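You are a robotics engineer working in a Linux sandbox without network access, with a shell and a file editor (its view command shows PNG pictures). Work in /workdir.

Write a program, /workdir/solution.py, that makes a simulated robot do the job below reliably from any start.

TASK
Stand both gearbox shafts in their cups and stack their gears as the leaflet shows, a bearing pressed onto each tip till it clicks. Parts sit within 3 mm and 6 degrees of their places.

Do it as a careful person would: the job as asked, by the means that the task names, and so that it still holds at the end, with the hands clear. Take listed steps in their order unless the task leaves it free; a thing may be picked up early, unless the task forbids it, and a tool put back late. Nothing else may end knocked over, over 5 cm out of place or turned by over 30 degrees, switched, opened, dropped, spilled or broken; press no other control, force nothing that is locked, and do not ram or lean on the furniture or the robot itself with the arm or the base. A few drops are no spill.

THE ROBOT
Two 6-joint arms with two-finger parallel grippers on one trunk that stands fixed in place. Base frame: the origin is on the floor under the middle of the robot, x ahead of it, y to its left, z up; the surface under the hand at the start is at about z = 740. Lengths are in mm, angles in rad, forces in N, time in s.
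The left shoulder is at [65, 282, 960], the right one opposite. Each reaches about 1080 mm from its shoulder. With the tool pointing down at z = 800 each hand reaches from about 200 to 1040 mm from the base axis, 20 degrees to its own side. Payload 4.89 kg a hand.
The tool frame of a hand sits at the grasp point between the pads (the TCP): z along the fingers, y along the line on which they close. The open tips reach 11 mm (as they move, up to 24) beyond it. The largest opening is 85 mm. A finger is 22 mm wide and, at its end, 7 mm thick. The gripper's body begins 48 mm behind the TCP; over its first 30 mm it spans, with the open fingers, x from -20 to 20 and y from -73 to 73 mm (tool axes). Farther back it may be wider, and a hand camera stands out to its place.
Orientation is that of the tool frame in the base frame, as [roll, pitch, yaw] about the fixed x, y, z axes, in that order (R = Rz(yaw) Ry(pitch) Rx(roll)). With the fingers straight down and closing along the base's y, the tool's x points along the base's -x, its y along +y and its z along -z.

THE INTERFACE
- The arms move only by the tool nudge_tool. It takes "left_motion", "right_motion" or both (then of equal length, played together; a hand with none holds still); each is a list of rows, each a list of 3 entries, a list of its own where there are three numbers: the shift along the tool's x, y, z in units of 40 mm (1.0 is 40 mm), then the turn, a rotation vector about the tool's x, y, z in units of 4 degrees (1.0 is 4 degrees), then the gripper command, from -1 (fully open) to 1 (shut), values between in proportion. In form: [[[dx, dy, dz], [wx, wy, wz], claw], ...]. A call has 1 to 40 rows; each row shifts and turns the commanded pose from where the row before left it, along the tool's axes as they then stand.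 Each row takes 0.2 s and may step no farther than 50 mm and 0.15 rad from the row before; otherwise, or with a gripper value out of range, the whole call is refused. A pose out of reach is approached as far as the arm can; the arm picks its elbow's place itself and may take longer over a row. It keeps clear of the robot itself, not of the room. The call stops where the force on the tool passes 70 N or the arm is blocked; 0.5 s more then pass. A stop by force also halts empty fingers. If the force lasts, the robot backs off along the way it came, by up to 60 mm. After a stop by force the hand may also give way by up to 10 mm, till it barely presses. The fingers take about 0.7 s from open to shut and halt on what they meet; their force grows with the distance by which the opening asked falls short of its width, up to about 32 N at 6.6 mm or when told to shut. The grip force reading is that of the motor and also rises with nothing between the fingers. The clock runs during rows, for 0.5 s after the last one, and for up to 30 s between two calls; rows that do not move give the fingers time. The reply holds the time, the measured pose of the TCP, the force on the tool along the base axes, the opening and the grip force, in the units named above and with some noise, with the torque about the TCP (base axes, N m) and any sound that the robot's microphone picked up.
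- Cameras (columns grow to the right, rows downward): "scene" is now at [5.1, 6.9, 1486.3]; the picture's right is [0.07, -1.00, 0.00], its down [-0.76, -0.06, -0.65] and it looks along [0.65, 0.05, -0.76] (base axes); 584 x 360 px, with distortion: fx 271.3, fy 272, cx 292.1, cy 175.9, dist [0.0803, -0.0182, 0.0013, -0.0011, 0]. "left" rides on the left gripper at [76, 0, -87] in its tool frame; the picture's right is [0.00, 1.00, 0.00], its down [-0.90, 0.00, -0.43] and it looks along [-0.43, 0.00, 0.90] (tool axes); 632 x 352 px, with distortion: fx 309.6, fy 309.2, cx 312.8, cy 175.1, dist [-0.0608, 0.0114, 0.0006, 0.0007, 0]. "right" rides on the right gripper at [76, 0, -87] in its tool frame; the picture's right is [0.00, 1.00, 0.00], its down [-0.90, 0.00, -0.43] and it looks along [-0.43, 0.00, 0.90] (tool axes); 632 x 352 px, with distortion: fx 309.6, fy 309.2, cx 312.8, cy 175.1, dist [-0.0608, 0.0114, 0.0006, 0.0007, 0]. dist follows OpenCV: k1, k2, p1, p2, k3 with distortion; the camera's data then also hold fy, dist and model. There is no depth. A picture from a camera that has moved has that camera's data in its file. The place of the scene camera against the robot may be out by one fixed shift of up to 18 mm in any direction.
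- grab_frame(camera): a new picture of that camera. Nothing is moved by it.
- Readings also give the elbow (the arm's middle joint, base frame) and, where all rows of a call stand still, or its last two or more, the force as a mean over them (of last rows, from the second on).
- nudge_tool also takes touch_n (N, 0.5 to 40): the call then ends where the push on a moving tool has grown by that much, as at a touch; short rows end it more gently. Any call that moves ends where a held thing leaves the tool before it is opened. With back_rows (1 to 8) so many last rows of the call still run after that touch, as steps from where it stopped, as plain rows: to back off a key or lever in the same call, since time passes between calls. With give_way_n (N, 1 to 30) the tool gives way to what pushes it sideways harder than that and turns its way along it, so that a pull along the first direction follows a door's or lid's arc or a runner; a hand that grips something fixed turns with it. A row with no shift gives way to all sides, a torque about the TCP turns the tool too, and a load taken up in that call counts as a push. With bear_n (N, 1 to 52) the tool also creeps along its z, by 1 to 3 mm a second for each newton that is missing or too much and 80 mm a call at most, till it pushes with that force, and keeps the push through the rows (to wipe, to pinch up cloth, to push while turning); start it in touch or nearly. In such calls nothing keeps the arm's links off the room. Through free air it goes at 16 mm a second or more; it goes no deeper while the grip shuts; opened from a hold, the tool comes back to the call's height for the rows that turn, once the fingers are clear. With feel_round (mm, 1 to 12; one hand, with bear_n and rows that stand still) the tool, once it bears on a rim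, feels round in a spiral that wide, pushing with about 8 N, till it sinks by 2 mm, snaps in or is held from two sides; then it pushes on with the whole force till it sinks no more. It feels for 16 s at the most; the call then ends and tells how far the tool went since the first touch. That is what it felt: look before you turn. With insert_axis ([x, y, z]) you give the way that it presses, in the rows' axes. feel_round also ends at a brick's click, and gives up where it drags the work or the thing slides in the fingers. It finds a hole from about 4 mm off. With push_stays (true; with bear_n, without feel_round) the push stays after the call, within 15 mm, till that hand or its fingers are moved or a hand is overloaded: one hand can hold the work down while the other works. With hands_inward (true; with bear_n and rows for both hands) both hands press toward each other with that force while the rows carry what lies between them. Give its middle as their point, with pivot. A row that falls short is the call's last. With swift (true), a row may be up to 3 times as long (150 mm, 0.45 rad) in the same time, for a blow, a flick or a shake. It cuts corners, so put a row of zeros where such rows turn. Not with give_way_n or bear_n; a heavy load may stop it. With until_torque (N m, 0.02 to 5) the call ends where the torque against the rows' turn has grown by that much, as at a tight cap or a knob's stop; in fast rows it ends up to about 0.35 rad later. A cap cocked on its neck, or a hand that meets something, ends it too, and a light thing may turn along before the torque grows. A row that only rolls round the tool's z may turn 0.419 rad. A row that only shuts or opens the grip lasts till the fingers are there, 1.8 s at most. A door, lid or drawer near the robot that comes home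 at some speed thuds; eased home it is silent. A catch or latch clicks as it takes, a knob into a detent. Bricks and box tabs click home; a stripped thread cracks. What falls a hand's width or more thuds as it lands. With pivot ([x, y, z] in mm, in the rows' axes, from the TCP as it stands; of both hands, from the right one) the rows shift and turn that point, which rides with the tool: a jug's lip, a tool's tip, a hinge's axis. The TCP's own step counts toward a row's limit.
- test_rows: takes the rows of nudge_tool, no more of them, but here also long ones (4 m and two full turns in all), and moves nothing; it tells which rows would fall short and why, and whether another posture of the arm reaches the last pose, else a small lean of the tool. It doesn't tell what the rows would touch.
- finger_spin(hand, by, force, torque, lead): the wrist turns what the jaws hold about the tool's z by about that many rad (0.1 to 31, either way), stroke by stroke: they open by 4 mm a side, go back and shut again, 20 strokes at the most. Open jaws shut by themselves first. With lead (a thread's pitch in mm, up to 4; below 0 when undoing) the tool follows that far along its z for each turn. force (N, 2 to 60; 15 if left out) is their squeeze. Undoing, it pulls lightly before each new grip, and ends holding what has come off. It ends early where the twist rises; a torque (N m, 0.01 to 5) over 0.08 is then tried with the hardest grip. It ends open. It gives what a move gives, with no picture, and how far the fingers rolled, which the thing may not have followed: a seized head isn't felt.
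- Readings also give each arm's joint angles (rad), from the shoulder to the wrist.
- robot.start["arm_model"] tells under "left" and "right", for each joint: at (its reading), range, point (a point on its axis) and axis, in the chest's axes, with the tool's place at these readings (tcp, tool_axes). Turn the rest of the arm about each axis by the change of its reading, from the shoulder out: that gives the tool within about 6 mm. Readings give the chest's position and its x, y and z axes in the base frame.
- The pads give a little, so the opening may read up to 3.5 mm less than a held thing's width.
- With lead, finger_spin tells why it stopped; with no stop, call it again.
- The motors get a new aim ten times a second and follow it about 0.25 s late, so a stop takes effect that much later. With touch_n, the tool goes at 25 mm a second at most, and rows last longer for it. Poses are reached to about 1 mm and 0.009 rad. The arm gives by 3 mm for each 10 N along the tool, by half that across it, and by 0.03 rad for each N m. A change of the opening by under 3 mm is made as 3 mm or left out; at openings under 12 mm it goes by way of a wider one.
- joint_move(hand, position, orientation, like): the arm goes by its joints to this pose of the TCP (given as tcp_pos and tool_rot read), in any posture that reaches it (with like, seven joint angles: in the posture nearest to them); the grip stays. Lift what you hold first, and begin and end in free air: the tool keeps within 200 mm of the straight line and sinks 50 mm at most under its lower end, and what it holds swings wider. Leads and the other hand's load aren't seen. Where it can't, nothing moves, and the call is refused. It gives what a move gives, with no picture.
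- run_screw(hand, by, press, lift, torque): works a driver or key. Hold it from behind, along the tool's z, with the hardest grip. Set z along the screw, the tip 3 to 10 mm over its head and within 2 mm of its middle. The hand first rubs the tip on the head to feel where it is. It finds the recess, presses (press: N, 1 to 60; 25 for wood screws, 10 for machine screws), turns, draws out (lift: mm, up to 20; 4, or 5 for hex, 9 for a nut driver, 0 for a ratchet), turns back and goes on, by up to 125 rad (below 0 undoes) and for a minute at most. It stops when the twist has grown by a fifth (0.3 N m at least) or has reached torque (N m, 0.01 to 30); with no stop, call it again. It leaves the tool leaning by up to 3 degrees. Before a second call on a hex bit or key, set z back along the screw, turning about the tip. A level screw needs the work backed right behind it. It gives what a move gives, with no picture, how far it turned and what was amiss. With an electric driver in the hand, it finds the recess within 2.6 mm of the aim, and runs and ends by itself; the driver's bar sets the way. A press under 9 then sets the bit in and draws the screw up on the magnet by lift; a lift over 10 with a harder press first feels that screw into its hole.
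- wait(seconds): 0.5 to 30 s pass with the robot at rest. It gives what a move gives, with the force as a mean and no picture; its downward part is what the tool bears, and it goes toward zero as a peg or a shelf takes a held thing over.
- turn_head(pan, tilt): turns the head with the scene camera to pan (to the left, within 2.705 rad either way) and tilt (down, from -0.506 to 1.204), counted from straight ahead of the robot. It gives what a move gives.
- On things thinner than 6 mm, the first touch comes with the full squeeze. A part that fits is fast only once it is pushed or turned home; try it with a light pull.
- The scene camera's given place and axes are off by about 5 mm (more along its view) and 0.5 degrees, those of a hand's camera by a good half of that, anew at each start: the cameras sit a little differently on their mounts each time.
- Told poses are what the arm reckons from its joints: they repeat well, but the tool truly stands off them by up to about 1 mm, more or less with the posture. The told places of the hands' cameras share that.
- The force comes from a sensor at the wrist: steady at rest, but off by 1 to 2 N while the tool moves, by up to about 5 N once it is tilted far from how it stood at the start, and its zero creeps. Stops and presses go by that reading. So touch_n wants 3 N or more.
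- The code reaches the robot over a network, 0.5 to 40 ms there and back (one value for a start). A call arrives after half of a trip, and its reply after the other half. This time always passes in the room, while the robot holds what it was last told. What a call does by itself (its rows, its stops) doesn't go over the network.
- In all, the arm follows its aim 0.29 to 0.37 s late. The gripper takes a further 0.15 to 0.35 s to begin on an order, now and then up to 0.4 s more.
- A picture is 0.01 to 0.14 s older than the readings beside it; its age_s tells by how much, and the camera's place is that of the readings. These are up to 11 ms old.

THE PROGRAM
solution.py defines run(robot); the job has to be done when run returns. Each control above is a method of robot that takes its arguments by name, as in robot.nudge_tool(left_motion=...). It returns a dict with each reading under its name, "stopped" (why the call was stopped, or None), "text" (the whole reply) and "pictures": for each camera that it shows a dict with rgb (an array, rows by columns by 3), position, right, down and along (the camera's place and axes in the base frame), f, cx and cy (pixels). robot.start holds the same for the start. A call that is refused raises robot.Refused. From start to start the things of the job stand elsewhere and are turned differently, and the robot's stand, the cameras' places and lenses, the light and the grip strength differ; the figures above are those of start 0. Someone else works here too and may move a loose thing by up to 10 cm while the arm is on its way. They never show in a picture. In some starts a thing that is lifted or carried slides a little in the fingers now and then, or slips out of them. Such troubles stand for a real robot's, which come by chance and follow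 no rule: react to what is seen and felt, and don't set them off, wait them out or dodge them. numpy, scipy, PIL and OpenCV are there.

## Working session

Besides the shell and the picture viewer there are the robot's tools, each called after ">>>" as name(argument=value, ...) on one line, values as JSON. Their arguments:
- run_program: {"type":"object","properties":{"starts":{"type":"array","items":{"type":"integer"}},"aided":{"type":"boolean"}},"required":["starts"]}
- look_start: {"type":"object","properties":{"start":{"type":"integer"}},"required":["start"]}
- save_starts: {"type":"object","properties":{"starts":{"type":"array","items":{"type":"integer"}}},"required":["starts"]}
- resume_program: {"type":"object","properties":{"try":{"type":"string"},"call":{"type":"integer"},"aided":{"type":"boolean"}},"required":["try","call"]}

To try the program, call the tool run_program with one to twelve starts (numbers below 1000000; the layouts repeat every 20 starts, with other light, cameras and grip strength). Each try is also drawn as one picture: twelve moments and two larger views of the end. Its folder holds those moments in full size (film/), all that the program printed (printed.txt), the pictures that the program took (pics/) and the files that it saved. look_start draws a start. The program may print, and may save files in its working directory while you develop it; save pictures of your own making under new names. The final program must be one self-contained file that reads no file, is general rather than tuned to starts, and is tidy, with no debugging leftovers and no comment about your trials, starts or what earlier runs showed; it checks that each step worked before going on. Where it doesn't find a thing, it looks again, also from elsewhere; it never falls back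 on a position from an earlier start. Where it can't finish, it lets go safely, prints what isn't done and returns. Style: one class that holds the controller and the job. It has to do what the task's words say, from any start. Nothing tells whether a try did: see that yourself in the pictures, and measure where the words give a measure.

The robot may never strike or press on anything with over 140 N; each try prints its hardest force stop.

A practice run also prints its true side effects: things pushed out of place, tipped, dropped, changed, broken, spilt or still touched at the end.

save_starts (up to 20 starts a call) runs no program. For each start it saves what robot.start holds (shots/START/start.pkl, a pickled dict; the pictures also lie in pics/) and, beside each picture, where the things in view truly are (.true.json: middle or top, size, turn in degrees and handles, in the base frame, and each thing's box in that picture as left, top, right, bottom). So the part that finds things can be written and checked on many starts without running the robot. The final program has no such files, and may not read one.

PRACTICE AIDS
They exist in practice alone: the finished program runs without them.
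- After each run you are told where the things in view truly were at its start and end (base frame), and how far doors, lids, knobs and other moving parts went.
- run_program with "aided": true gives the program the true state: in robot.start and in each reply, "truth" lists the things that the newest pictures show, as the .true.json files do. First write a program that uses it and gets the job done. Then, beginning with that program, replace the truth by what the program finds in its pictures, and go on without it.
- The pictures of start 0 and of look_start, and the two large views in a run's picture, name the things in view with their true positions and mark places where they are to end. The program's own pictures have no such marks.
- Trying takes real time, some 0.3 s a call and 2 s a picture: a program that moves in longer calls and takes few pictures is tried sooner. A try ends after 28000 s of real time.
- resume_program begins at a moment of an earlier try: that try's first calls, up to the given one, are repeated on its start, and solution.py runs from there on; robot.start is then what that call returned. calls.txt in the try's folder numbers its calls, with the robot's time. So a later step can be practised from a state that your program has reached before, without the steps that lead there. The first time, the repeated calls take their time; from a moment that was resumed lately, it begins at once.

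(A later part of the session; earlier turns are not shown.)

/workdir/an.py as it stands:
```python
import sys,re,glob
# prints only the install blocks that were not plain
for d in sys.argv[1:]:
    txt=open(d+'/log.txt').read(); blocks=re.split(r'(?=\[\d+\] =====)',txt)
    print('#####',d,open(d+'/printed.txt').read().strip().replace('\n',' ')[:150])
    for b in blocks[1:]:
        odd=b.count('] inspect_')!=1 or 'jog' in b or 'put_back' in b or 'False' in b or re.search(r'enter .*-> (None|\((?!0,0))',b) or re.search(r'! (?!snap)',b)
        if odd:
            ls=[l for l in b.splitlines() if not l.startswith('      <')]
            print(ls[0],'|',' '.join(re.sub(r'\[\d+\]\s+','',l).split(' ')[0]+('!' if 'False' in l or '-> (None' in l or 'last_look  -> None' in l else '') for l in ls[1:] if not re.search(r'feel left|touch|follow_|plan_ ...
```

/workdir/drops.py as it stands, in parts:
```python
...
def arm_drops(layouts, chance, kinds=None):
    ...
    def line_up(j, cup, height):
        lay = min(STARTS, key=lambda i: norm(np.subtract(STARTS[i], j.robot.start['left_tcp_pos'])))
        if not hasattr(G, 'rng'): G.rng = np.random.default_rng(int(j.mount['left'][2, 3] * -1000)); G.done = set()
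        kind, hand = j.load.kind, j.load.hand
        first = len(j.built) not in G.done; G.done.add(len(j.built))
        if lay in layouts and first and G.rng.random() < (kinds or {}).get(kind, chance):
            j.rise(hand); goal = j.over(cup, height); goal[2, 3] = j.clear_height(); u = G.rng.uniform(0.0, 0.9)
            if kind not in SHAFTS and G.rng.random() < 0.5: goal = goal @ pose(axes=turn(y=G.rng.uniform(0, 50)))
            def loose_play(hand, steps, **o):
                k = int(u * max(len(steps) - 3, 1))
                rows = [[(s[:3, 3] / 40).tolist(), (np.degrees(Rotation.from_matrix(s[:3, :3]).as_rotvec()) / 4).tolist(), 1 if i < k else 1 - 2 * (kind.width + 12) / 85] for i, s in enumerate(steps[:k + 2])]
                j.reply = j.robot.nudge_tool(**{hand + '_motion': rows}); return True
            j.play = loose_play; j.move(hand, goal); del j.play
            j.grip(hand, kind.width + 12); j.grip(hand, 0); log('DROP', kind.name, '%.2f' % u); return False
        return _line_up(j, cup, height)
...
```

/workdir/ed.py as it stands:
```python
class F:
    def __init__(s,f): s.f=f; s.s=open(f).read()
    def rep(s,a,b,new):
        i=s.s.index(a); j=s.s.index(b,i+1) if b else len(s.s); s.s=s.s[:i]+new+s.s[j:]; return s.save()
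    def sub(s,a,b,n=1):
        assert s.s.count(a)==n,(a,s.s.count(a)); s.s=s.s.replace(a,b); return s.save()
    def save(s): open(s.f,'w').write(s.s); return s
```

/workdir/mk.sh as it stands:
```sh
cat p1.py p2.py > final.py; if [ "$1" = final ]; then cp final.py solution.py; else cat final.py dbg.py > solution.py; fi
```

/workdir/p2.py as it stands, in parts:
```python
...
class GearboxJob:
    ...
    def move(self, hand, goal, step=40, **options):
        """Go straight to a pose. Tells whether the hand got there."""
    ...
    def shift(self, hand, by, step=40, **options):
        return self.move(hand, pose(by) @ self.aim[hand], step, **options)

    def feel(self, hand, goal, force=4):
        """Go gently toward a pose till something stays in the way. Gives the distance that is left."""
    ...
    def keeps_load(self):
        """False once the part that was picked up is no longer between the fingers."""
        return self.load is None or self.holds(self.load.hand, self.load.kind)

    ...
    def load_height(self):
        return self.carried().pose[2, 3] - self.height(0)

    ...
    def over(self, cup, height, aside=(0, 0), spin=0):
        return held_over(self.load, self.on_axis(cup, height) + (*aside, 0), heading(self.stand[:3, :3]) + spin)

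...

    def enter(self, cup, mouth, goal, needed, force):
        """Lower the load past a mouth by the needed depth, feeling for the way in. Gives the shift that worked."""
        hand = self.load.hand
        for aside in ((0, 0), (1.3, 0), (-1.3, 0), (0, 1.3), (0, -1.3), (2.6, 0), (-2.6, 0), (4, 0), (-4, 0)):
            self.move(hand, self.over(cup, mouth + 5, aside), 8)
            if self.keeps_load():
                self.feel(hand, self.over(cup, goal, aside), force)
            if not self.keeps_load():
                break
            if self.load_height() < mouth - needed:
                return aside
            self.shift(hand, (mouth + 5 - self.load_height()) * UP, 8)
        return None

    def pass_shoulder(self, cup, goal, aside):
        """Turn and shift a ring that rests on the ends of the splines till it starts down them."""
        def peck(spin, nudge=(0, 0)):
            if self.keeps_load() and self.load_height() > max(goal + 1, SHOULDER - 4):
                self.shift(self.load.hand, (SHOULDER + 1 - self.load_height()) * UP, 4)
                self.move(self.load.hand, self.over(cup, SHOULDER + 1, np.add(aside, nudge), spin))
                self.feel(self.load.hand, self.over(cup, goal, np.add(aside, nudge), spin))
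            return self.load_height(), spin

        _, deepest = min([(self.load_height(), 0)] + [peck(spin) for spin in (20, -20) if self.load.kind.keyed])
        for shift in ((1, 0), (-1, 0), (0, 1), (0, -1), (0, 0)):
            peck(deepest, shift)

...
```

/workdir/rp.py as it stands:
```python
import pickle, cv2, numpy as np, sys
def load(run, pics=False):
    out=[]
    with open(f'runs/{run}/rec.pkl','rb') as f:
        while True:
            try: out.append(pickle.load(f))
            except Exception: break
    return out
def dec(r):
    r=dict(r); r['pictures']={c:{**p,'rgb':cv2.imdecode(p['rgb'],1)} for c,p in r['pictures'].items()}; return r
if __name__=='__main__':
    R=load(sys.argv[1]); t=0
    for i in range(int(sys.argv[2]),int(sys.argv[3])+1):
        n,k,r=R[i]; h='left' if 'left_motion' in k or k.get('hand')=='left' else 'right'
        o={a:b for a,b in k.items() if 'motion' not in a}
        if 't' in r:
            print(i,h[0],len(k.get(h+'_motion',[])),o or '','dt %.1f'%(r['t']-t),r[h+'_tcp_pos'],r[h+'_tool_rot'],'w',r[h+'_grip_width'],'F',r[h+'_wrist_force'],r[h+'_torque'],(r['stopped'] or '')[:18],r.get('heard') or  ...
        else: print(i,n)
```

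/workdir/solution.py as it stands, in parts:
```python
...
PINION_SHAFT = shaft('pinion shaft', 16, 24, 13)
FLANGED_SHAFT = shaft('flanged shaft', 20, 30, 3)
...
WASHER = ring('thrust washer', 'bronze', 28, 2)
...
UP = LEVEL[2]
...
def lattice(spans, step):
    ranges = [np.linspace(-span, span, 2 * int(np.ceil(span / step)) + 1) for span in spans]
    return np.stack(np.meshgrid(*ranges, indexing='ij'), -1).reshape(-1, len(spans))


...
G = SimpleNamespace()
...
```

```bash
cd /workdir && cat > e.py <<'EOF'
from ed import F
F('p2.py').rep('    def enter','    def pass_shoulder','''    def enter(self, cup, mouth, goal, needed, force):
        """Lower the load past a mouth by the needed depth, feeling about where it has sunk deepest.

        Gives the level shift at which it went in, or None.
        """
        hand, untried = self.load.hand, list(map(tuple, lattice((4, 4), 1.4)))
        deepest, lowest = (0, 0), np.inf
        for _ in range(17):
            aside = min(untried, key=lambda shift: norm(np.subtract(shift, deepest) * (1, 1.9)))
            untried.remove(aside)
            self.move(hand, self.over(cup, mouth + 5, aside), 8)
            if self.keeps_load():
                self.feel(hand, self.over(cup, goal, aside), force)
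            if not self.keeps_load():
                break
            if self.load_height() < mouth - needed:
                return aside
            if self.load_height() < lowest - 0.8:
                deepest, lowest = aside, self.load_height()
            self.shift(hand, (mouth + 5 - self.load_height()) * UP, 8)
        return None

''')
F('drops.py').sub("G.rng.random() < 0.5: goal","G.rng.random() < 0.2: goal").sub("u = G.rng.uniform(0.0, 0.9)","u = G.rng.uniform(0.0, 1.1)")
F('an.py').sub(r"(?!0,0)",r"(?!0,0|0\.0,0\.0)")
EOF
python e.py && sh mk.sh && cat drops.py >> solution.py && cat >> solution.py <<'EOF'
arm_drops(range(20), 0.8, {WASHER: 0, PINION_SHAFT: 0.15, FLANGED_SHAFT: 0.15})
EOF
python -c "import solution"
```

```text
(no output)
```

>>> run_program(starts=[100,101,102,103,106,109,112,113,115,116,117,118], aided=true)

```text
start 100: the program ran to its end; ended at 1553 s after 965 calls; force stops 0; side effects: gear was dropped, not set down; gear was dropped, not set down; gear main was dropped, not set down; gear was dropped, not set down; picture: runs/030_start100/film.png
truly, at the start (base frame, mm): pinion shaft middle [764.0, 112.0, 762.0], turned 160.0 degrees; flanged shaft middle [766.0, -52.0, 763.0], turned 147.0 degrees; thrust washer middle [545.0, 170.0, 764.0], turned -90.0 degrees; drilled gear middle [586.0, 180.0, 755.0], turned -34.0 degrees; thrust washer middle [545.0, 230.0, 764.0], turned -90.0 degrees; necked gear middle [620.0, 270.0, 759.0], turned -90.0 degrees; shaft collar middle [477.0, 453.0, 744.0], turned 173.0 degrees; small gear middle [620.0, 345.0, 755.0], turned -90.0 degrees; thrust washer middle [545.0, 290.0, 764.0], turned -90.0 degrees; gear bush middle [496.0, -240.0, 751.0], turned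 -105.0 degrees; large drilled gear middle [620.0, -140.0, 755.0], turned -90.0 degrees; thrust washer middle [545.0, -110.0, 764.0], turned -90.0 degrees; necked gear middle [620.0, -225.0, 759.0], turned -90.0 degrees; shaft collar middle [584.0, -374.0, 744.0], turned -95.0 degrees; plain gear middle [681.0, -299.0, 755.0], turned 124.0 degrees; large plain gear middle [763.0, -226.0, 755.0], turned -104.0 degrees
truly, at the end (base frame, mm): pinion shaft middle [635.0, 85.0, 822.0], turned -146.0 degrees; flanged shaft middle [635.0, -25.0, 822.0], turned -1.0 degrees; drilled gear middle [635.0, 85.0, 814.0], turned -36.0 degrees; necked gear middle [635.0, 85.0, 832.0], turned -89.0 degrees; shaft collar middle [635.0, 84.0, 846.0], turned 171.0 degrees; small gear middle [635.0, 85.0, 856.0], turned 37.0 degrees; thrust washer middle [635.0, 85.0, 863.0], turned -90.0 degrees; large drilled gear middle [636.0, -25.0, 802.0], turned 177.0 degrees; thrust washer middle [635.0, -25.0, 863.0], turned -90.0 degrees; necked gear middle [635.0, -25.0, 820.0], turned -60.0 degrees; plain gear middle [635.0, -25.0, 844.0], turned 116.0 degrees; large plain gear middle [635.0, -25.0, 856.0], turned -123.0 degrees; shaft bearing middle [635.0, 85.0, 870.0], turned 98.0 degrees; shaft bearing middle [635.0, -25.0, 870.0], turned -107.0 degrees; yellow cloth middle [604.0, -628.0, 760.0], its own corners [[671.0, -530.0, 741.0], [599.0, -591.0, 741.0], [466.0, -629.0, 741.0], [706.0, -703.0, 741.0]], 32% lying open
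Both shafts are built and both bearings have clicked.
cpu 89 rss 218

start 101: the program ran to its end; ended at 1478 s after 934 calls; force stops 0; side effects: gear was dropped, not set down; gear was dropped, not set down; gear was dropped, not set down; gear was dropped, not set down; gear was dropped, not set down; picture: runs/030_start101/film.png
truly, at the start (base frame, mm): pinion shaft middle [864.0, 62.0, 762.0], turned 160.0 degrees; flanged shaft middle [866.0, -102.0, 763.0], turned 147.0 degrees; thrust washer middle [645.0, 120.0, 764.0], turned -90.0 degrees; drilled gear middle [689.0, 132.0, 755.0], turned -170.0 degrees; thrust washer middle [645.0, 180.0, 764.0], turned -90.0 degrees; necked gear middle [720.0, 220.0, 759.0], turned -90.0 degrees; shaft collar middle [494.0, 140.0, 744.0], turned -69.0 degrees; small gear middle [720.0, 295.0, 755.0], turned -90.0 degrees; thrust washer middle [645.0, 240.0, 764.0], turned -90.0 degrees; gear bush middle [517.0, -344.0, 746.0], turned -40.0 degrees; large drilled gear middle [883.0, -325.0, 755.0], turned -18.0 degrees; thrust washer middle [645.0, -160.0, 764.0], turned -90.0 degrees; necked gear middle [730.0, -167.0, 759.0], turned 158.0 degrees; shaft collar middle [629.0, -88.0, 753.0], turned -71.0 degrees; plain gear middle [747.0, -367.0, 755.0], turned 101.0 degrees; large plain gear middle [805.0, -250.0, 755.0], turned -90.0 degrees
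truly, at the end (base frame, mm): pinion shaft middle [735.0, 35.0, 822.0], turned 176.0 degrees; flanged shaft middle [735.0, -75.0, 822.0], turned 0.0 degrees; drilled gear middle [735.0, 35.0, 814.0], turned -151.0 degrees; necked gear middle [735.0, 35.0, 832.0], turned -4.0 degrees; shaft collar middle [735.0, 35.0, 846.0], turned -64.0 degrees; small gear middle [735.0, 35.0, 856.0], turned -4.0 degrees; thrust washer middle [735.0, 35.0, 863.0], turned -90.0 degrees; large drilled gear middle [735.0, -75.0, 802.0], turned -67.0 degrees; thrust washer middle [735.0, -75.0, 863.0], turned -90.0 degrees; necked gear middle [735.0, -75.0, 820.0], turned 115.0 degrees; shaft collar middle [735.0, -75.0, 834.0], turned -63.0 degrees; plain gear middle [735.0, -75.0, 844.0], turned 59.0 degrees; large plain gear middle [735.0, -75.0, 856.0], turned 64.0 degrees; shaft bearing middle [735.0, 35.0, 870.0], turned 10.0 degrees; shaft bearing middle [735.0, -75.0, 870.0], turned 130.0 degrees; yellow cloth middle [704.0, -678.0, 760.0], its own corners [[771.0, -580.0, 741.0], [699.0, -641.0, 741.0], [566.0, -679.0, 741.0], [806.0, -753.0, 741.0]], 32% lying open
Both shafts are built and both bearings have clicked.
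cpu 94 rss 213

start 102: the program ran to its end; ended at 1454 s after 943 calls; force stops 0; side effects: gear was dropped, not set down; gear was dropped, not set down; gear was dropped, not set down; gear was dropped, not set down; gear was dropped, not set down; picture: runs/030_start102/film.png
truly, at the start (base frame, mm): pinion shaft middle [764.0, 62.0, 762.0], turned 160.0 degrees; flanged shaft middle [766.0, -102.0, 763.0], turned 147.0 degrees; thrust washer middle [545.0, 120.0, 764.0], turned -90.0 degrees; drilled gear middle [639.0, 131.0, 755.0], turned -167.0 degrees; thrust washer middle [545.0, 180.0, 764.0], turned -90.0 degrees; necked gear middle [637.0, 230.0, 759.0], turned -52.0 degrees; shaft collar middle [509.0, 331.0, 753.0], turned 42.0 degrees; small gear middle [634.0, 291.0, 755.0], turned 59.0 degrees; thrust washer middle [545.0, 240.0, 764.0], turned -90.0 degrees; gear bush middle [430.0, 7.0, 746.0], turned -48.0 degrees; large drilled gear middle [657.0, -193.0, 755.0], turned -151.0 degrees; thrust washer middle [545.0, -160.0, 764.0], turned -90.0 degrees; necked gear middle [696.0, -278.0, 759.0], turned 177.0 degrees; shaft collar middle [429.0, -222.0, 744.0], turned 91.0 degrees; plain gear middle [771.0, -270.0, 755.0], turned 178.0 degrees; large plain gear middle [707.0, -351.0, 755.0], turned 8.0 degrees
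truly, at the end (base frame, mm): pinion shaft middle [635.0, 35.0, 822.0], turned 179.0 degrees; flanged shaft middle [635.0, -75.0, 822.0], turned 0.0 degrees; drilled gear middle [635.0, 35.0, 814.0], turned -87.0 degrees; thrust washer middle [635.0, 35.0, 863.0], turned -90.0 degrees; necked gear middle [635.0, 35.0, 832.0], turned -179.0 degrees; shaft collar middle [635.0, 35.0, 846.0], turned 87.0 degrees; small gear middle [635.0, 35.0, 856.0], turned 58.0 degrees; large drilled gear middle [636.0, -75.0, 802.0], turned 148.0 degrees; thrust washer middle [635.0, -75.0, 863.0], turned -90.0 degrees; necked gear middle [635.0, -75.0, 820.0], turned 62.0 degrees; plain gear middle [635.0, -75.0, 844.0], turned 177.0 degrees; large plain gear middle [635.0, -75.0, 856.0], turned -57.0 degrees; shaft bearing middle [635.0, 35.0, 870.0], turned 158.0 degrees; shaft bearing middle [635.0, -75.0, 870.0], turned -174.0 degrees; yellow cloth middle [604.0, -678.0, 760.0], its own corners [[671.0, -580.0, 741.0], [599.0, -641.0, 741.0], [466.0, -679.0, 741.0], [706.0, -753.0, 741.0]], 32% lying open
Both shafts are built and both bearings have clicked.
cpu 112 rss 213

start 103: the program ran to its end; ended at 1563 s after 987 calls; force stops 0; side effects: gear was dropped, not set down; gear was dropped, not set down; gear was dropped, not set down; gear was dropped, not set down; picture: runs/030_start103/film.png
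truly, at the start (base frame, mm): pinion shaft middle [864.0, 162.0, 762.0], turned 160.0 degrees; flanged shaft middle [866.0, -2.0, 763.0], turned 147.0 degrees; thrust washer middle [645.0, 220.0, 764.0], turned -90.0 degrees; drilled gear middle [720.0, 240.0, 755.0], turned -90.0 degrees; thrust washer middle [645.0, 280.0, 764.0], turned -90.0 degrees; necked gear middle [720.0, 320.0, 759.0], turned -90.0 degrees; shaft collar middle [674.0, 440.0, 753.0], turned -101.0 degrees; small gear middle [720.0, 395.0, 755.0], turned -90.0 degrees; thrust washer middle [645.0, 340.0, 764.0], turned -90.0 degrees; gear bush middle [614.0, -125.0, 755.0], turned -129.0 degrees; large drilled gear middle [720.0, -90.0, 755.0], turned -90.0 degrees; thrust washer middle [645.0, -60.0, 764.0], turned -90.0 degrees; necked gear middle [750.0, -166.0, 759.0], turned -117.0 degrees; shaft collar middle [499.0, -170.0, 744.0], turned -19.0 degrees; plain gear middle [720.0, -250.0, 755.0], turned -90.0 degrees; large plain gear middle [836.0, -152.0, 755.0], turned 70.0 degrees
truly, at the end (base frame, mm): pinion shaft middle [735.0, 135.0, 822.0], turned -180.0 degrees; flanged shaft middle [735.0, 25.0, 822.0], turned -10.0 degrees; thrust washer middle [735.0, 135.0, 863.0], turned -91.0 degrees; drilled gear middle [735.0, 135.0, 814.0], turned -1.0 degrees; necked gear middle [735.0, 135.0, 832.0], turned -63.0 degrees; shaft collar middle [735.0, 135.0, 846.0], turned -153.0 degrees; small gear middle [735.0, 135.0, 856.0], turned -63.0 degrees; large drilled gear middle [735.0, 25.0, 802.0], turned 172.0 degrees; thrust washer middle [735.0, 25.0, 863.0], turned -90.0 degrees; necked gear middle [735.0, 25.0, 820.0], turned 168.0 degrees; plain gear middle [735.0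, 25.0, 844.0], turned -133.0 degrees; large plain gear middle [735.0, 25.0, 856.0], turned 50.0 degrees; shaft bearing middle [735.0, 135.0, 870.0], turned -44.0 degrees; shaft bearing middle [735.0, 25.0, 870.0], turned -104.0 degrees; yellow cloth middle [704.0, -578.0, 760.0], its own corners [[771.0, -480.0, 741.0], [699.0, -541.0, 741.0], [566.0, -579.0, 741.0], [806.0, -653.0, 741.0]], 32% lying open
Both shafts are built and both bearings have clicked.
cpu 90 rss 213

start 106: the program ran to its end; ended at 1474 s after 956 calls; force stops 0; side effects: gear was dropped, not set down; gear was dropped, not set down; gear was dropped, not set down; gear was dropped, not set down; gear was dropped, not set down; gear was dropped, not set down; picture: runs/030_start106/film.png
truly, at the start (base frame, mm): pinion shaft middle [714.0, -38.0, 762.0], turned 160.0 degrees; flanged shaft middle [716.0, -202.0, 763.0], turned 147.0 degrees; thrust washer middle [495.0, 20.0, 764.0], turned -90.0 degrees; drilled gear middle [449.0, 0.0, 753.0], turned 152.0 degrees; thrust washer middle [495.0, 80.0, 764.0], turned -90.0 degrees; necked gear middle [577.0, 44.0, 759.0], turned -149.0 degrees; shaft collar middle [413.0, 77.0, 744.0], turned 16.0 degrees; small gear middle [592.0, 194.0, 755.0], turned 146.0 degrees; thrust washer middle [495.0, 140.0, 764.0], turned -90.0 degrees; gear bush middle [378.0, -280.0, 746.0], turned -89.0 degrees; large drilled gear middle [578.0, -337.0, 755.0], turned 164.0 degrees; thrust washer middle [495.0, -260.0, 764.0], turned -90.0 degrees; necked gear middle [720.0, -466.0, 759.0], turned 124.0 degrees; shaft collar middle [381.0, -189.0, 744.0], turned 112.0 degrees; plain gear middle [730.0, -351.0, 755.0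], turned -121.0 degrees; large plain gear middle [655.0, -350.0, 755.0], turned -90.0 degrees
truly, at the end (base frame, mm): pinion shaft middle [585.0, -65.0, 822.0], turned -180.0 degrees; flanged shaft middle [585.0, -175.0, 822.0], turned 0.0 degrees; drilled gear middle [585.0, -65.0, 814.0], turned 128.0 degrees; necked gear middle [585.0, -65.0, 832.0], turned -58.0 degrees; shaft collar middle [585.0, -65.0, 846.0], turned 35.0 degrees; small gear middle [585.0, -65.0, 856.0], turned -175.0 degrees; thrust washer middle [585.0, -65.0, 863.0], turned -92.0 degrees; large drilled gear middle [585.0, -175.0, 802.0], turned 163.0 degrees; thrust washer middle [585.0, -175.0, 863.0], turned -92.0 degrees; necked gear middle [585.0, -175.0, 820.0], turned 122.0 degrees; plain gear middle [585.0, -175.0, 844.0], turned -120.0 degrees; large plain gear middle [585.0, -175.0, 856.0], turned 179.0 degrees; shaft bearing middle [585.0, -65.0, 870.0], turned -172.0 degrees; shaft bearing middle [585.0, -175.0, 870.0], turned -103.0 degrees; yellow cloth middle [554.0, -778.0, 760.0], its own corners [[621.0, -680.0, 741.0], [549.0, -741.0, 741.0], [416.0, -779.0, 741.0], [656.0, -853.0, 741.0]], 32% lying open
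Both shafts are built and both bearings have clicked.
cpu 90 rss 213

start 109: the program ran to its end; ended at 1713 s after 1057 calls; force stops 0; side effects: gear was dropped, not set down; gear was dropped, not set down; gear was dropped, not set down; gear was dropped, not set down; gear was dropped, not set down; picture: runs/030_start109/film.png
truly, at the start (base frame, mm): pinion shaft middle [814.0, 162.0, 762.0], turned 160.0 degrees; flanged shaft middle [816.0, -2.0, 763.0], turned 147.0 degrees; thrust washer middle [595.0, 220.0, 764.0], turned -90.0 degrees; drilled gear middle [588.0, 181.0, 755.0], turned -79.0 degrees; thrust washer middle [595.0, 280.0, 764.0], turned -90.0 degrees; necked gear middle [704.0, 311.0, 759.0], turned -123.0 degrees; shaft collar middle [474.0, 284.0, 744.0], turned 49.0 degrees; small gear middle [671.0, 422.0, 755.0], turned -86.0 degrees; thrust washer middle [595.0, 340.0, 764.0], turned -90.0 degrees; gear bush middle [515.0, -51.0, 746.0], turned 150.0 degrees; large drilled gear middle [670.0, -90.0, 755.0], turned -90.0 degrees; thrust washer middle [595.0, -60.0, 764.0], turned -90.0 degrees; necked gear middle [671.0, -232.0, 759.0], turned 119.0 degrees; shaft collar middle [463.0, 64.0, 744.0], turned -123.0 degrees; plain gear middle [825.0, -109.0, 755.0], turned -112.0 degrees; large plain gear middle [753.0, -77.0, 755.0], turned 95.0 degrees
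truly, at the end (base frame, mm): pinion shaft middle [685.0, 135.0, 822.0], turned 178.0 degrees; flanged shaft middle [685.0, 25.0, 822.0], turned 0.0 degrees; drilled gear middle [685.0, 134.0, 814.0], turned -105.0 degrees; necked gear middle [685.0, 135.0, 832.0], turned -122.0 degrees; small gear middle [685.0, 135.0, 856.0], turned -60.0 degrees; thrust washer middle [685.0, 135.0, 863.0], turned -90.0 degrees; large drilled gear middle [685.0, 26.0, 802.0], turned -89.0 degrees; thrust washer middle [685.0, 25.0, 863.0], turned -93.0 degrees; necked gear middle [685.0, 25.0, 820.0], turned -120.0 degrees; shaft collar middle [685.0, 135.0, 846.0], turned -124.0 degrees; plain gear middle [685.0, 25.0, 844.0], turned -119.0 degrees; large plain gear middle [685.0, 25.0, 856.0], turned 117.0 degrees; shaft bearing middle [685.0, 135.0, 870.0], turned -109.0 degrees; shaft bearing middle [685.0, 25.0, 870.0], turned -118.0 degrees; yellow cloth middle [654.0, -578.0, 760.0], its own corners [[721.0, -480.0, 741.0], [649.0, -541.0, 741.0], [516.0, -579.0, 741.0], [756.0, -653.0, 741.0]], 32% lying open
Both shafts are built and both bearings have clicked.
cpu 97 rss 213

start 112: the program ran to its end; ended at 1462 s after 963 calls; force stops 0; side effects: gear was dropped, not set down; gear was dropped, not set down; gear was dropped, not set down; gear was dropped, not set down; gear was dropped, not set down; gear was dropped, not set down; picture: runs/030_start112/film.png
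truly, at the start (base frame, mm): pinion shaft middle [714.0, -38.0, 762.0], turned 160.0 degrees; flanged shaft middle [716.0, -202.0, 763.0], turned 147.0 degrees; thrust washer middle [495.0, 20.0, 764.0], turned -90.0 degrees; drilled gear middle [467.0, -13.0, 755.0], turned 86.0 degrees; thrust washer middle [495.0, 80.0, 764.0], turned -90.0 degrees; necked gear middle [581.0, 57.0, 759.0], turned 79.0 degrees; shaft collar middle [384.0, 171.0, 744.0], turned -4.0 degrees; small gear middle [570.0, 195.0, 755.0], turned -90.0 degrees; thrust washer middle [495.0, 140.0, 764.0], turned -90.0 degrees; gear bush middle [558.0, -339.0, 755.0], turned 34.0 degrees; large drilled gear middle [638.0, -275.0, 755.0], turned -91.0 degrees; thrust washer middle [495.0, -260.0, 764.0], turned -90.0 degrees; necked gear middle [625.0, -386.0, 759.0], turned 169.0 degrees; shaft collar middle [448.0, -417.0, 750.0], turned -51.0 degrees; plain gear middle [570.0, -450.0, 755.0], turned -90.0 degrees; large plain gear middle [721.0, -426.0, 755.0], turned 61.0 degrees
truly, at the end (base frame, mm): pinion shaft middle [585.0, -65.0, 822.0], turned 178.0 degrees; flanged shaft middle [585.0, -175.0, 822.0], turned 2.0 degrees; drilled gear middle [585.0, -66.0, 814.0], turned 82.0 degrees; necked gear middle [585.0, -65.0, 832.0], turned 116.0 degrees; shaft collar middle [585.0, -65.0, 846.0], turned 60.0 degrees; small gear middle [585.0, -65.0, 856.0], turned -60.0 degrees; thrust washer middle [585.0, -65.0, 863.0], turned -90.0 degrees; large drilled gear middle [585.0, -175.0, 802.0], turned -62.0 degrees; thrust washer middle [585.0, -175.0, 863.0], turned -90.0 degrees; necked gear middle [585.0, -175.0, 820.0], turned -175.0 degrees; plain gear middle [585.0,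 -176.0, 844.0], turned -59.0 degrees; large plain gear middle [586.0, -175.0, 856.0], turned 62.0 degrees; shaft bearing middle [585.0, -65.0, 870.0], turned -140.0 degrees; shaft bearing middle [585.0, -175.0, 870.0], turned 68.0 degrees; yellow cloth middle [554.0, -778.0, 760.0], its own corners [[621.0, -680.0, 741.0], [549.0, -741.0, 741.0], [416.0, -779.0, 741.0], [656.0, -853.0, 741.0]], 32% lying open
Both shafts are built and both bearings have clicked.
cpu 82 rss 211

start 113: the program ran to its end; ended at 1415 s after 955 calls; force stops 0; side effects: gear was dropped, not set down; gear was dropped, not set down; gear was dropped, not set down; gear was dropped, not set down; gear was dropped, not set down; gear was dropped, not set down; picture: runs/030_start113/film.png
truly, at the start (base frame, mm): pinion shaft middle [714.0, 162.0, 762.0], turned 160.0 degrees; flanged shaft middle [716.0, -2.0, 763.0], turned 147.0 degrees; thrust washer middle [495.0, 220.0, 764.0], turned -90.0 degrees; drilled gear middle [476.0, 178.0, 755.0], turned 20.0 degrees; thrust washer middle [495.0, 280.0, 764.0], turned -90.0 degrees; necked gear middle [570.0, 320.0, 759.0], turned -90.0 degrees; shaft collar middle [376.0, 342.0, 744.0], turned 166.0 degrees; small gear middle [574.0, 378.0, 755.0], turned -109.0 degrees; thrust washer middle [495.0, 340.0, 764.0], turned -90.0 degrees; gear bush middle [475.0, -84.0, 755.0], turned 98.0 degrees; large drilled gear middle [572.0, -102.0, 755.0], turned -102.0 degrees; thrust washer middle [495.0, -60.0, 764.0], turned -90.0 degrees; necked gear middle [570.0, -175.0, 759.0], turned -90.0 degrees; shaft collar middle [416.0, -136.0, 744.0], turned -67.0 degrees; plain gear middle [728.0, -158.0,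 755.0], turned -22.0 degrees; large plain gear middle [655.0, -150.0, 755.0], turned -90.0 degrees
truly, at the end (base frame, mm): pinion shaft middle [585.0, 135.0, 822.0], turned 180.0 degrees; flanged shaft middle [585.0, 25.0, 822.0], turned 0.0 degrees; drilled gear middle [586.0, 135.0, 814.0], turned 15.0 degrees; necked gear middle [586.0, 135.0, 832.0], turned -60.0 degrees; shaft collar middle [585.0, 135.0, 846.0], turned 163.0 degrees; small gear middle [585.0, 135.0, 856.0], turned -123.0 degrees; thrust washer middle [585.0, 135.0, 863.0], turned -90.0 degrees; large drilled gear middle [584.0, 25.0, 802.0], turned 173.0 degrees; thrust washer middle [585.0, 25.0, 863.0], turned -36.0 degrees; necked gear middle [585.0, 25.0, 820.0], turned -62.0 degrees; plain gear middle [585.0, 25.0, 844.0], turned -122.0 degrees; large plain gear middle [585.0, 25.0, 856.0], turned -55.0 degrees; shaft bearing middle [585.0, 135.0, 870.0], turned 175.0 degrees; shaft bearing middle [585.0, 25.0, 870.0], turned 113.0 degrees; yellow cloth middle [554.0, -578.0, 760.0], its own corners [[621.0, -480.0, 741.0], [549.0, -541.0, 741.0], [416.0, -579.0, 741.0], [656.0, -653.0, 741.0]], 32% lying open
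Both shafts are built and both bearings have clicked.
cpu 83 rss 213

start 115: the program ran to its end; ended at 1437 s after 915 calls; force stops 0; side effects: gear was dropped, not set down; gear was dropped, not set down; gear was dropped, not set down; gear was dropped, not set down; gear was dropped, not set down; gear was dropped, not set down; picture: runs/030_start115/film.png
truly, at the start (base frame, mm): pinion shaft middle [714.0, 12.0, 762.0], turned 160.0 degrees; flanged shaft middle [716.0, -152.0, 763.0], turned 147.0 degrees; thrust washer middle [495.0, 70.0, 764.0], turned -90.0 degrees; drilled gear middle [570.0, 90.0, 755.0], turned -90.0 degrees; thrust washer middle [495.0, 130.0, 764.0], turned -90.0 degrees; necked gear middle [585.0, 179.0, 759.0], turned 5.0 degrees; shaft collar middle [479.0, 346.0, 744.0], turned -44.0 degrees; small gear middle [592.0, 284.0, 755.0], turned -93.0 degrees; thrust washer middle [495.0, 190.0, 764.0], turned -90.0 degrees; gear bush middle [405.0, -326.0, 746.0], turned 172.0 degrees; large drilled gear middle [570.0, -240.0, 755.0], turned -90.0 degrees; thrust washer middle [495.0, -210.0, 764.0], turned -90.0 degrees; necked gear middle [728.0, -374.0, 759.0], turned -144.0 degrees; shaft collar middle [457.0, -135.0, 753.0], turned 89.0 degrees; plain gear middle [568.0, -354.0, 755.0], turned 105.0 degrees; large plain gear middle [697.0, -266.0, 755.0], turned -50.0 degrees
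truly, at the end (base frame, mm): pinion shaft middle [585.0, -15.0, 822.0], turned 177.0 degrees; flanged shaft middle [585.0, -125.0, 822.0], turned 0.0 degrees; thrust washer middle [585.0, -15.0, 863.0], turned -91.0 degrees; drilled gear middle [585.0, -16.0, 814.0], turned 127.0 degrees; necked gear middle [585.0, -15.0, 832.0], turned -3.0 degrees; shaft collar middle [585.0, -15.0, 846.0], turned -3.0 degrees; small gear middle [585.0, -15.0, 856.0], turned -121.0 degrees; large drilled gear middle [585.0, -125.0, 802.0], turned -136.0 degrees; thrust washer middle [585.0, -125.0, 863.0], turned -90.0 degrees; necked gear middle [585.0, -125.0, 820.0], turned -119.0 degrees; plain gear middle [585.0, -125.0, 844.0], turned 121.0 degrees; large plain gear middle [585.0, -125.0, 856.0], turned -180.0 degrees; shaft bearing middle [585.0, -15.0, 870.0], turned 119.0 degrees; shaft bearing middle [585.0, -125.0, 870.0], turned -84.0 degrees; yellow cloth middle [554.0, -728.0, 760.0], its own corners [[621.0, -630.0, 741.0], [549.0, -691.0, 741.0], [416.0, -729.0, 741.0], [656.0, -803.0, 741.0]], 32% lying open
Both shafts are built and both bearings have clicked.
cpu 77 rss 214

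start 116: the program ran to its end; ended at 1607 s after 1003 calls; force stops 0; side effects: gear was dropped, not set down; gear was dropped, not set down; gear counter was dropped, not set down; gear was dropped, not set down; picture: runs/030_start116/film.png
truly, at the start (base frame, mm): pinion shaft middle [764.0, -38.0, 762.0], turned 160.0 degrees; flanged shaft middle [766.0, -202.0, 763.0], turned 147.0 degrees; thrust washer middle [545.0, 20.0, 764.0], turned -90.0 degrees; drilled gear middle [620.0, 40.0, 755.0], turned -90.0 degrees; thrust washer middle [545.0, 80.0, 764.0], turned -90.0 degrees; necked gear middle [620.0, 120.0, 759.0], turned -90.0 degrees; shaft collar middle [501.0, 73.0, 751.0], turned 13.0 degrees; small gear middle [620.0, 195.0, 755.0], turned -90.0 degrees; thrust washer middle [545.0, 140.0, 764.0], turned -90.0 degrees; gear bush middle [519.0, -210.0, 755.0], turned -50.0 degrees; large drilled gear middle [623.0, -369.0, 755.0], turned 39.0 degrees; thrust washer middle [545.0, -260.0, 764.0], turned -90.0 degrees; necked gear middle [784.0, -419.0, 759.0], turned -48.0 degrees; shaft collar middle [534.0, -346.0, 753.0], turned 12.0 degrees; plain gear middle [701.0, -271.0, 755.0], turned -24.0 degrees; large plain gear middle [705.0, -350.0, 755.0], turned -90.0 degrees
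truly, at the end (base frame, mm): pinion shaft middle [635.0, -65.0, 822.0], turned 178.0 degrees; flanged shaft middle [635.0, -175.0, 822.0], turned -78.0 degrees; drilled gear middle [635.0, -65.0, 814.0], turned -151.0 degrees; necked gear middle [635.0, -65.0, 832.0], turned -64.0 degrees; small gear middle [635.0, -65.0, 856.0], turned -59.0 degrees; large drilled gear middle [635.0, -176.0, 802.0], turned 34.0 degrees; thrust washer middle [635.0, -175.0, 863.0], turned -90.0 degrees; necked gear middle [635.0, -175.0, 820.0], turned -139.0 degrees; plain gear middle [635.0, -175.0, 844.0], turned -78.0 degrees; large plain gear middle [635.0, -175.0, 856.0], turned -75.0 degrees; shaft bearing middle [635.0, -65.0, 870.0], turned -11.0 degrees; shaft bearing middle [635.0, -175.0, 870.0], turned -13.0 degrees; yellow cloth middle [604.0, -777.0, 760.0], its own corners [[672.0, -680.0, 741.0], [600.0, -741.0, 741.0], [466.0, -779.0, 741.0], [706.0, -853.0, 741.0]], 32% lying open
Both shafts are built and both bearings have clicked.
cpu 108 rss 212

start 117: the program ran to its end; ended at 1490 s after 942 calls; force stops 0; side effects: gear was dropped, not set down; gear was dropped, not set down; gear was dropped, not set down; gear was dropped, not set down; gear was dropped, not set down; picture: runs/030_start117/film.png
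truly, at the start (base frame, mm): pinion shaft middle [816.0, 112.0, 762.0], turned 20.0 degrees; flanged shaft middle [816.0, -52.0, 763.0], turned 148.0 degrees; thrust washer middle [595.0, 170.0, 764.0], turned -90.0 degrees; drilled gear middle [670.0, 190.0, 755.0], turned -90.0 degrees; thrust washer middle [595.0, 230.0, 764.0], turned -90.0 degrees; necked gear middle [698.0, 269.0, 759.0], turned 84.0 degrees; shaft collar middle [523.0, 426.0, 744.0], turned -170.0 degrees; small gear middle [681.0, 387.0, 755.0], turned 27.0 degrees; thrust washer middle [595.0, 290.0, 764.0], turned -90.0 degrees; gear bush middle [466.0, -223.0, 746.0], turned 117.0 degrees; large drilled gear middle [670.0, -140.0, 755.0], turned -90.0 degrees; thrust washer middle [595.0, -110.0, 764.0], turned -90.0 degrees; necked gear middle [670.0, -225.0, 759.0], turned -90.0 degrees; shaft collar middle [567.0, -80.0, 753.0], turned 162.0 degrees; plain gear middle [670.0, -300.0, 755.0], turned -90.0 degrees; large plain gear middle [744.0, -143.0, 755.0], turned -4.0 degrees
truly, at the end (base frame, mm): pinion shaft middle [685.0, 85.0, 822.0], turned -180.0 degrees; flanged shaft middle [685.0, -25.0, 822.0], turned -1.0 degrees; thrust washer middle [685.0, 85.0, 863.0], turned -90.0 degrees; drilled gear middle [685.0, 85.0, 814.0], turned 21.0 degrees; necked gear middle [685.0, 85.0, 832.0], turned 0.0 degrees; small gear middle [685.0, 85.0, 856.0], turned -3.0 degrees; large drilled gear middle [685.0, -25.0, 802.0], turned 179.0 degrees; thrust washer middle [685.0, -25.0, 863.0], turned -89.0 degrees; necked gear middle [685.0, -25.0, 820.0], turned -121.0 degrees; shaft collar middle [685.0, 85.0, 846.0], turned 162.0 degrees; plain gear middle [685.0, -25.0,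 844.0], turned -64.0 degrees; large plain gear middle [685.0, -25.0, 856.0], turned -59.0 degrees; shaft bearing middle [685.0, 85.0, 870.0], turned 85.0 degrees; shaft bearing middle [685.0, -25.0, 870.0], turned -21.0 degrees; yellow cloth middle [654.0, -628.0, 760.0], its own corners [[721.0, -530.0, 741.0], [649.0, -591.0, 741.0], [516.0, -629.0, 741.0], [756.0, -703.0, 741.0]], 32% lying open
Both shafts are built and both bearings have clicked.
cpu 105 rss 217

start 118: the program ran to its end; ended at 1532 s after 978 calls; force stops 0; side effects: gear was dropped, not set down; gear was dropped, not set down; gear was dropped, not set down; gear was dropped, not set down; gear counter was dropped, not set down; picture: runs/030_start118/film.png
truly, at the start (base frame, mm): pinion shaft middle [814.0, -38.0, 762.0], turned 160.0 degrees; flanged shaft middle [816.0, -202.0, 763.0], turned 147.0 degrees; thrust washer middle [595.0, 20.0, 764.0], turned -90.0 degrees; drilled gear middle [670.0, 40.0, 755.0], turned -90.0 degrees; thrust washer middle [595.0, 80.0, 764.0], turned -90.0 degrees; necked gear middle [702.0, 117.0, 759.0], turned 33.0 degrees; shaft collar middle [598.0, 116.0, 753.0], turned -163.0 degrees; small gear middle [690.0, 175.0, 755.0], turned 105.0 degrees; thrust washer middle [595.0, 140.0, 764.0], turned -90.0 degrees; gear bush middle [461.0, -395.0, 746.0], turned -141.0 degrees; large drilled gear middle [670.0, -290.0, 755.0], turned -90.0 degrees; thrust washer middle [595.0, -260.0, 764.0], turned -90.0 degrees; necked gear middle [757.0, -446.0, 759.0], turned -161.0 degrees; shaft collar middle [519.0, -237.0, 744.0], turned -167.0 degrees; plain gear middle [670.0, -450.0, 755.0], turned -90.0 degrees;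 large plain gear middle [678.0, -377.0, 755.0], turned 170.0 degrees
truly, at the end (base frame, mm): pinion shaft middle [685.0, -65.0, 822.0], turned -178.0 degrees; flanged shaft middle [685.0, -175.0, 822.0], turned 32.0 degrees; thrust washer middle [685.0, -65.0, 863.0], turned -90.0 degrees; drilled gear middle [685.0, -65.0, 814.0], turned -90.0 degrees; necked gear middle [685.0, -66.0, 832.0], turned 62.0 degrees; shaft collar middle [685.0, -66.0, 846.0], turned -100.0 degrees; small gear middle [685.0, -65.0, 856.0], turned 123.0 degrees; large drilled gear middle [686.0, -176.0, 802.0], turned -31.0 degrees; thrust washer middle [685.0, -175.0, 863.0], turned -90.0 degrees; necked gear middle [686.0, -175.0, 820.0], turned -150.0 degrees; plain gear middle [686.0, -175.0, 844.0], turned -90.0 degrees; large plain gear middle [685.0, -175.0, 856.0], turned 150.0 degrees; shaft bearing middle [685.0, -65.0, 870.0], turned -91.0 degrees; shaft bearing middle [685.0, -175.0, 870.0], turned 22.0 degrees; yellow cloth middle [654.0, -778.0, 760.0], its own corners [[721.0, -680.0, 741.0], [649.0, -741.0, 741.0], [516.0, -779.0, 741.0], [756.0, -853.0, 741.0]], 32% lying open
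Both shafts are built and both bearings have clicked.
cpu 233 rss 207
```

```bash
cd /workdir; grep -c DROP runs/030_*/log.txt | awk -F: '{s+=$2} END {print s" drops"}'; python an.py runs/030_* | sed 's/inspect_ring last_look pick /IP /g; s/enter pass_shoulder deliver excess/OK/g; s/ Both.*//' | grep -vE '\| IP (! )*DROP deliver! (excess )?notice IP OK( ! press_bearing)?$' | cut -c1-260; python - <<'EOF'
from rv import *
import rv
r='030_start116'
d=load(r)
last={}
for i,(n,k,rep) in enumerate(d):
    for t in rep.get('truth') or []:
        c=t['centre']
        if abs(c[0]-635)<4 and abs(c[1]+65)<4: last[(t['name'],round(c[2]))]=i
print(sorted((z,n,i) for (n,z),i in last.items() if z<880))
EOF
```

```text
126 drops
##### runs/030_start100
[85] ===== 0 pinion shaft t 136.0 | inspect_shaft gauge_shaft last_look pick ! DROP deliver! notice inspect_shaft gauge_shaft last_look! pick! inspect_shaft gauge_shaft last_look pick deliver! lay_down notice inspect_shaft gauge_shaft last_look pick enter deli
[508] ===== 9 bush t 852.1 | IP ! DROP deliver! notice IP ! deliver! notice IP OK
[852] ===== 17 bearing t 1391.2 | inspect_ring last_look ! pick DROP deliver! notice IP OK ! press_bearing
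##### runs/030_start101
[182] ===== 3 drilled gear t 327.8 | inspect_ring last_look! pick! inspect_ring! notice IP ! DROP deliver! notice IP OK
[736] ===== 15 large plain gear t 1166.8 | IP DROP deliver! excess notice notice survey IP OK
##### runs/030_start102
[627] ===== 13 collar t 986.2 | IP ! DROP deliver! notice notice survey IP OK jog excess
[755] ===== 15 large plain gear t 1181.9 | IP ! DROP deliver! notice IP OK jog excess
##### runs/030_start103
[119] ===== 1 flanged shaft t 209.3 | inspect_shaft ! gauge_shaft last_look pick deliver! ! ! lay_down notice inspect_shaft gauge_shaft last_look pick enter deliver excess
[283] ===== 5 blue necked gear t 487.5 | IP ! DROP deliver! excess notice notice survey IP deliver! lay_down notice inspect_ring last_look! pick! IP OK
##### runs/030_start106
[362] ===== 7 small gear t 616.7 | inspect_ring last_look! pick! inspect_ring! notice IP ! DROP deliver! notice IP OK
[588] ===== 12 steel necked gear t 949.2 | IP ! DROP deliver! notice inspect_ring last_look ! pick ! deliver! notice IP OK
##### runs/030_start109
[85] ===== 0 pinion shaft t 134.3 | inspect_shaft gauge_shaft last_look pick enter deliver excess
[388] ===== 7 small gear t 641.3 | IP ! DROP deliver! notice inspect_ring last_look! pick! inspect_ring! notice IP OK
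[590] ===== 12 steel necked gear t 966.6 | IP DROP deliver! excess notice IP deliver! lay_down notice inspect_ring last_look! pick! inspect_ring last_look! pick! IP deliver! lay_down notice IP OK
[728] ===== 13 collar t 1221.6 | inspect_ring last_look! pick! inspect_ring last_look! pick! IP ! DROP deliver! notice IP OK
##### runs/030_start112
##### runs/030_start113
[119] ===== 1 flanged shaft t 201.6 | inspect_shaft gauge_shaft last_look pick enter deliver excess
[321] ===== 6 collar t 510.7 | inspect_ring last_look! pick! inspect_ring! notice IP ! DROP deliver! notice IP OK
[719] ===== 15 large plain gear t 1099.1 | IP ! DROP deliver! notice inspect_ring last_look ! pick deliver! notice IP OK
[792] ===== 16 thrust washer t 1193.3 | inspect_ring! notice IP OK excess
[910] ===== 18 bearing t 1351.3 | IP OK ! press_bearing
##### runs/030_start115
[182] ===== 3 drilled gear t 325.3 | inspect_ring last_look! pick! inspect_ring! notice IP DROP deliver! excess notice IP OK
##### runs/030_start116
[123] ===== 1 flanged shaft t 224.9 | inspect_shaft gauge_shaft last_look pick ! DROP deliver! notice inspect_shaft gauge_shaft last_look pick deliver! lay_down notice inspect_shaft gauge_shaft last_look pick enter deliver excess
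[363] ===== 6 collar t 632.2 | inspect_ring last_look! pick! inspect_ring last_look! pick! inspect_ring last_look! pick! IP ! DROP deliver! notice IP OK
[909] ===== 18 bearing t 1460.8 | IP ! DROP deliver! excess notice notice survey IP OK ! press_bearing
##### runs/030_start117
[184] ===== 3 drilled gear t 324.2 | inspect_ring last_look! pick! inspect_ring! notice IP DROP deliver! notice IP OK
[638] ===== 13 collar t 1033.9 | notice survey IP DROP deliver! notice IP OK
##### runs/030_start118
[85] ===== 0 pinion shaft t 132.7 | inspect_shaft gauge_shaft last_look pick enter deliver excess
[126] ===== 1 flanged shaft t 223.4 | inspect_shaft gauge_shaft last_look pick ! DROP deliver! notice inspect_shaft gauge_shaft last_look pick deliver! lay_down notice inspect_shaft gauge_shaft last_look pick enter deliver excess
[696] ===== 14 plain gear t 1103.1 | IP ! DROP deliver! notice notice survey IP OK
[(807, 'thrust washer', 1003), (814, 'drilled gear', 1003), (818, 'thrust washer', 252), (821, 'drilled gear', 302), (821, 'thrust washer', 1003), (822, 'pinion shaft', 1003), (823, 'pinion shaft', 117), (823, 'thrust washer', 327), (830, 'pinion shaft', 116), (832, 'necked gear', 1003), (846, 'shaft collar', 1003), (848, 'pinion shaft', 115), (848, 'shaft collar', 453), (856, 'pinion shaft', 114), (856, 'small gear', 1003), (861, 'pinion shaft', 113), (863, 'thrust washer', 1003), (865, 'thrust washer', 533), (867, 'shaft collar', 446), (867, 'small gear', 508), (868, 'shaft collar', 450), (870, 'small gear', 504), (871, 'necked gear', 357), (872, 'shaft collar', 452), (874, 'necked gear', 355), (874, 'small gear', 506), (878, 'necked gear', 353), (879, 'necked gear', 354)]
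```

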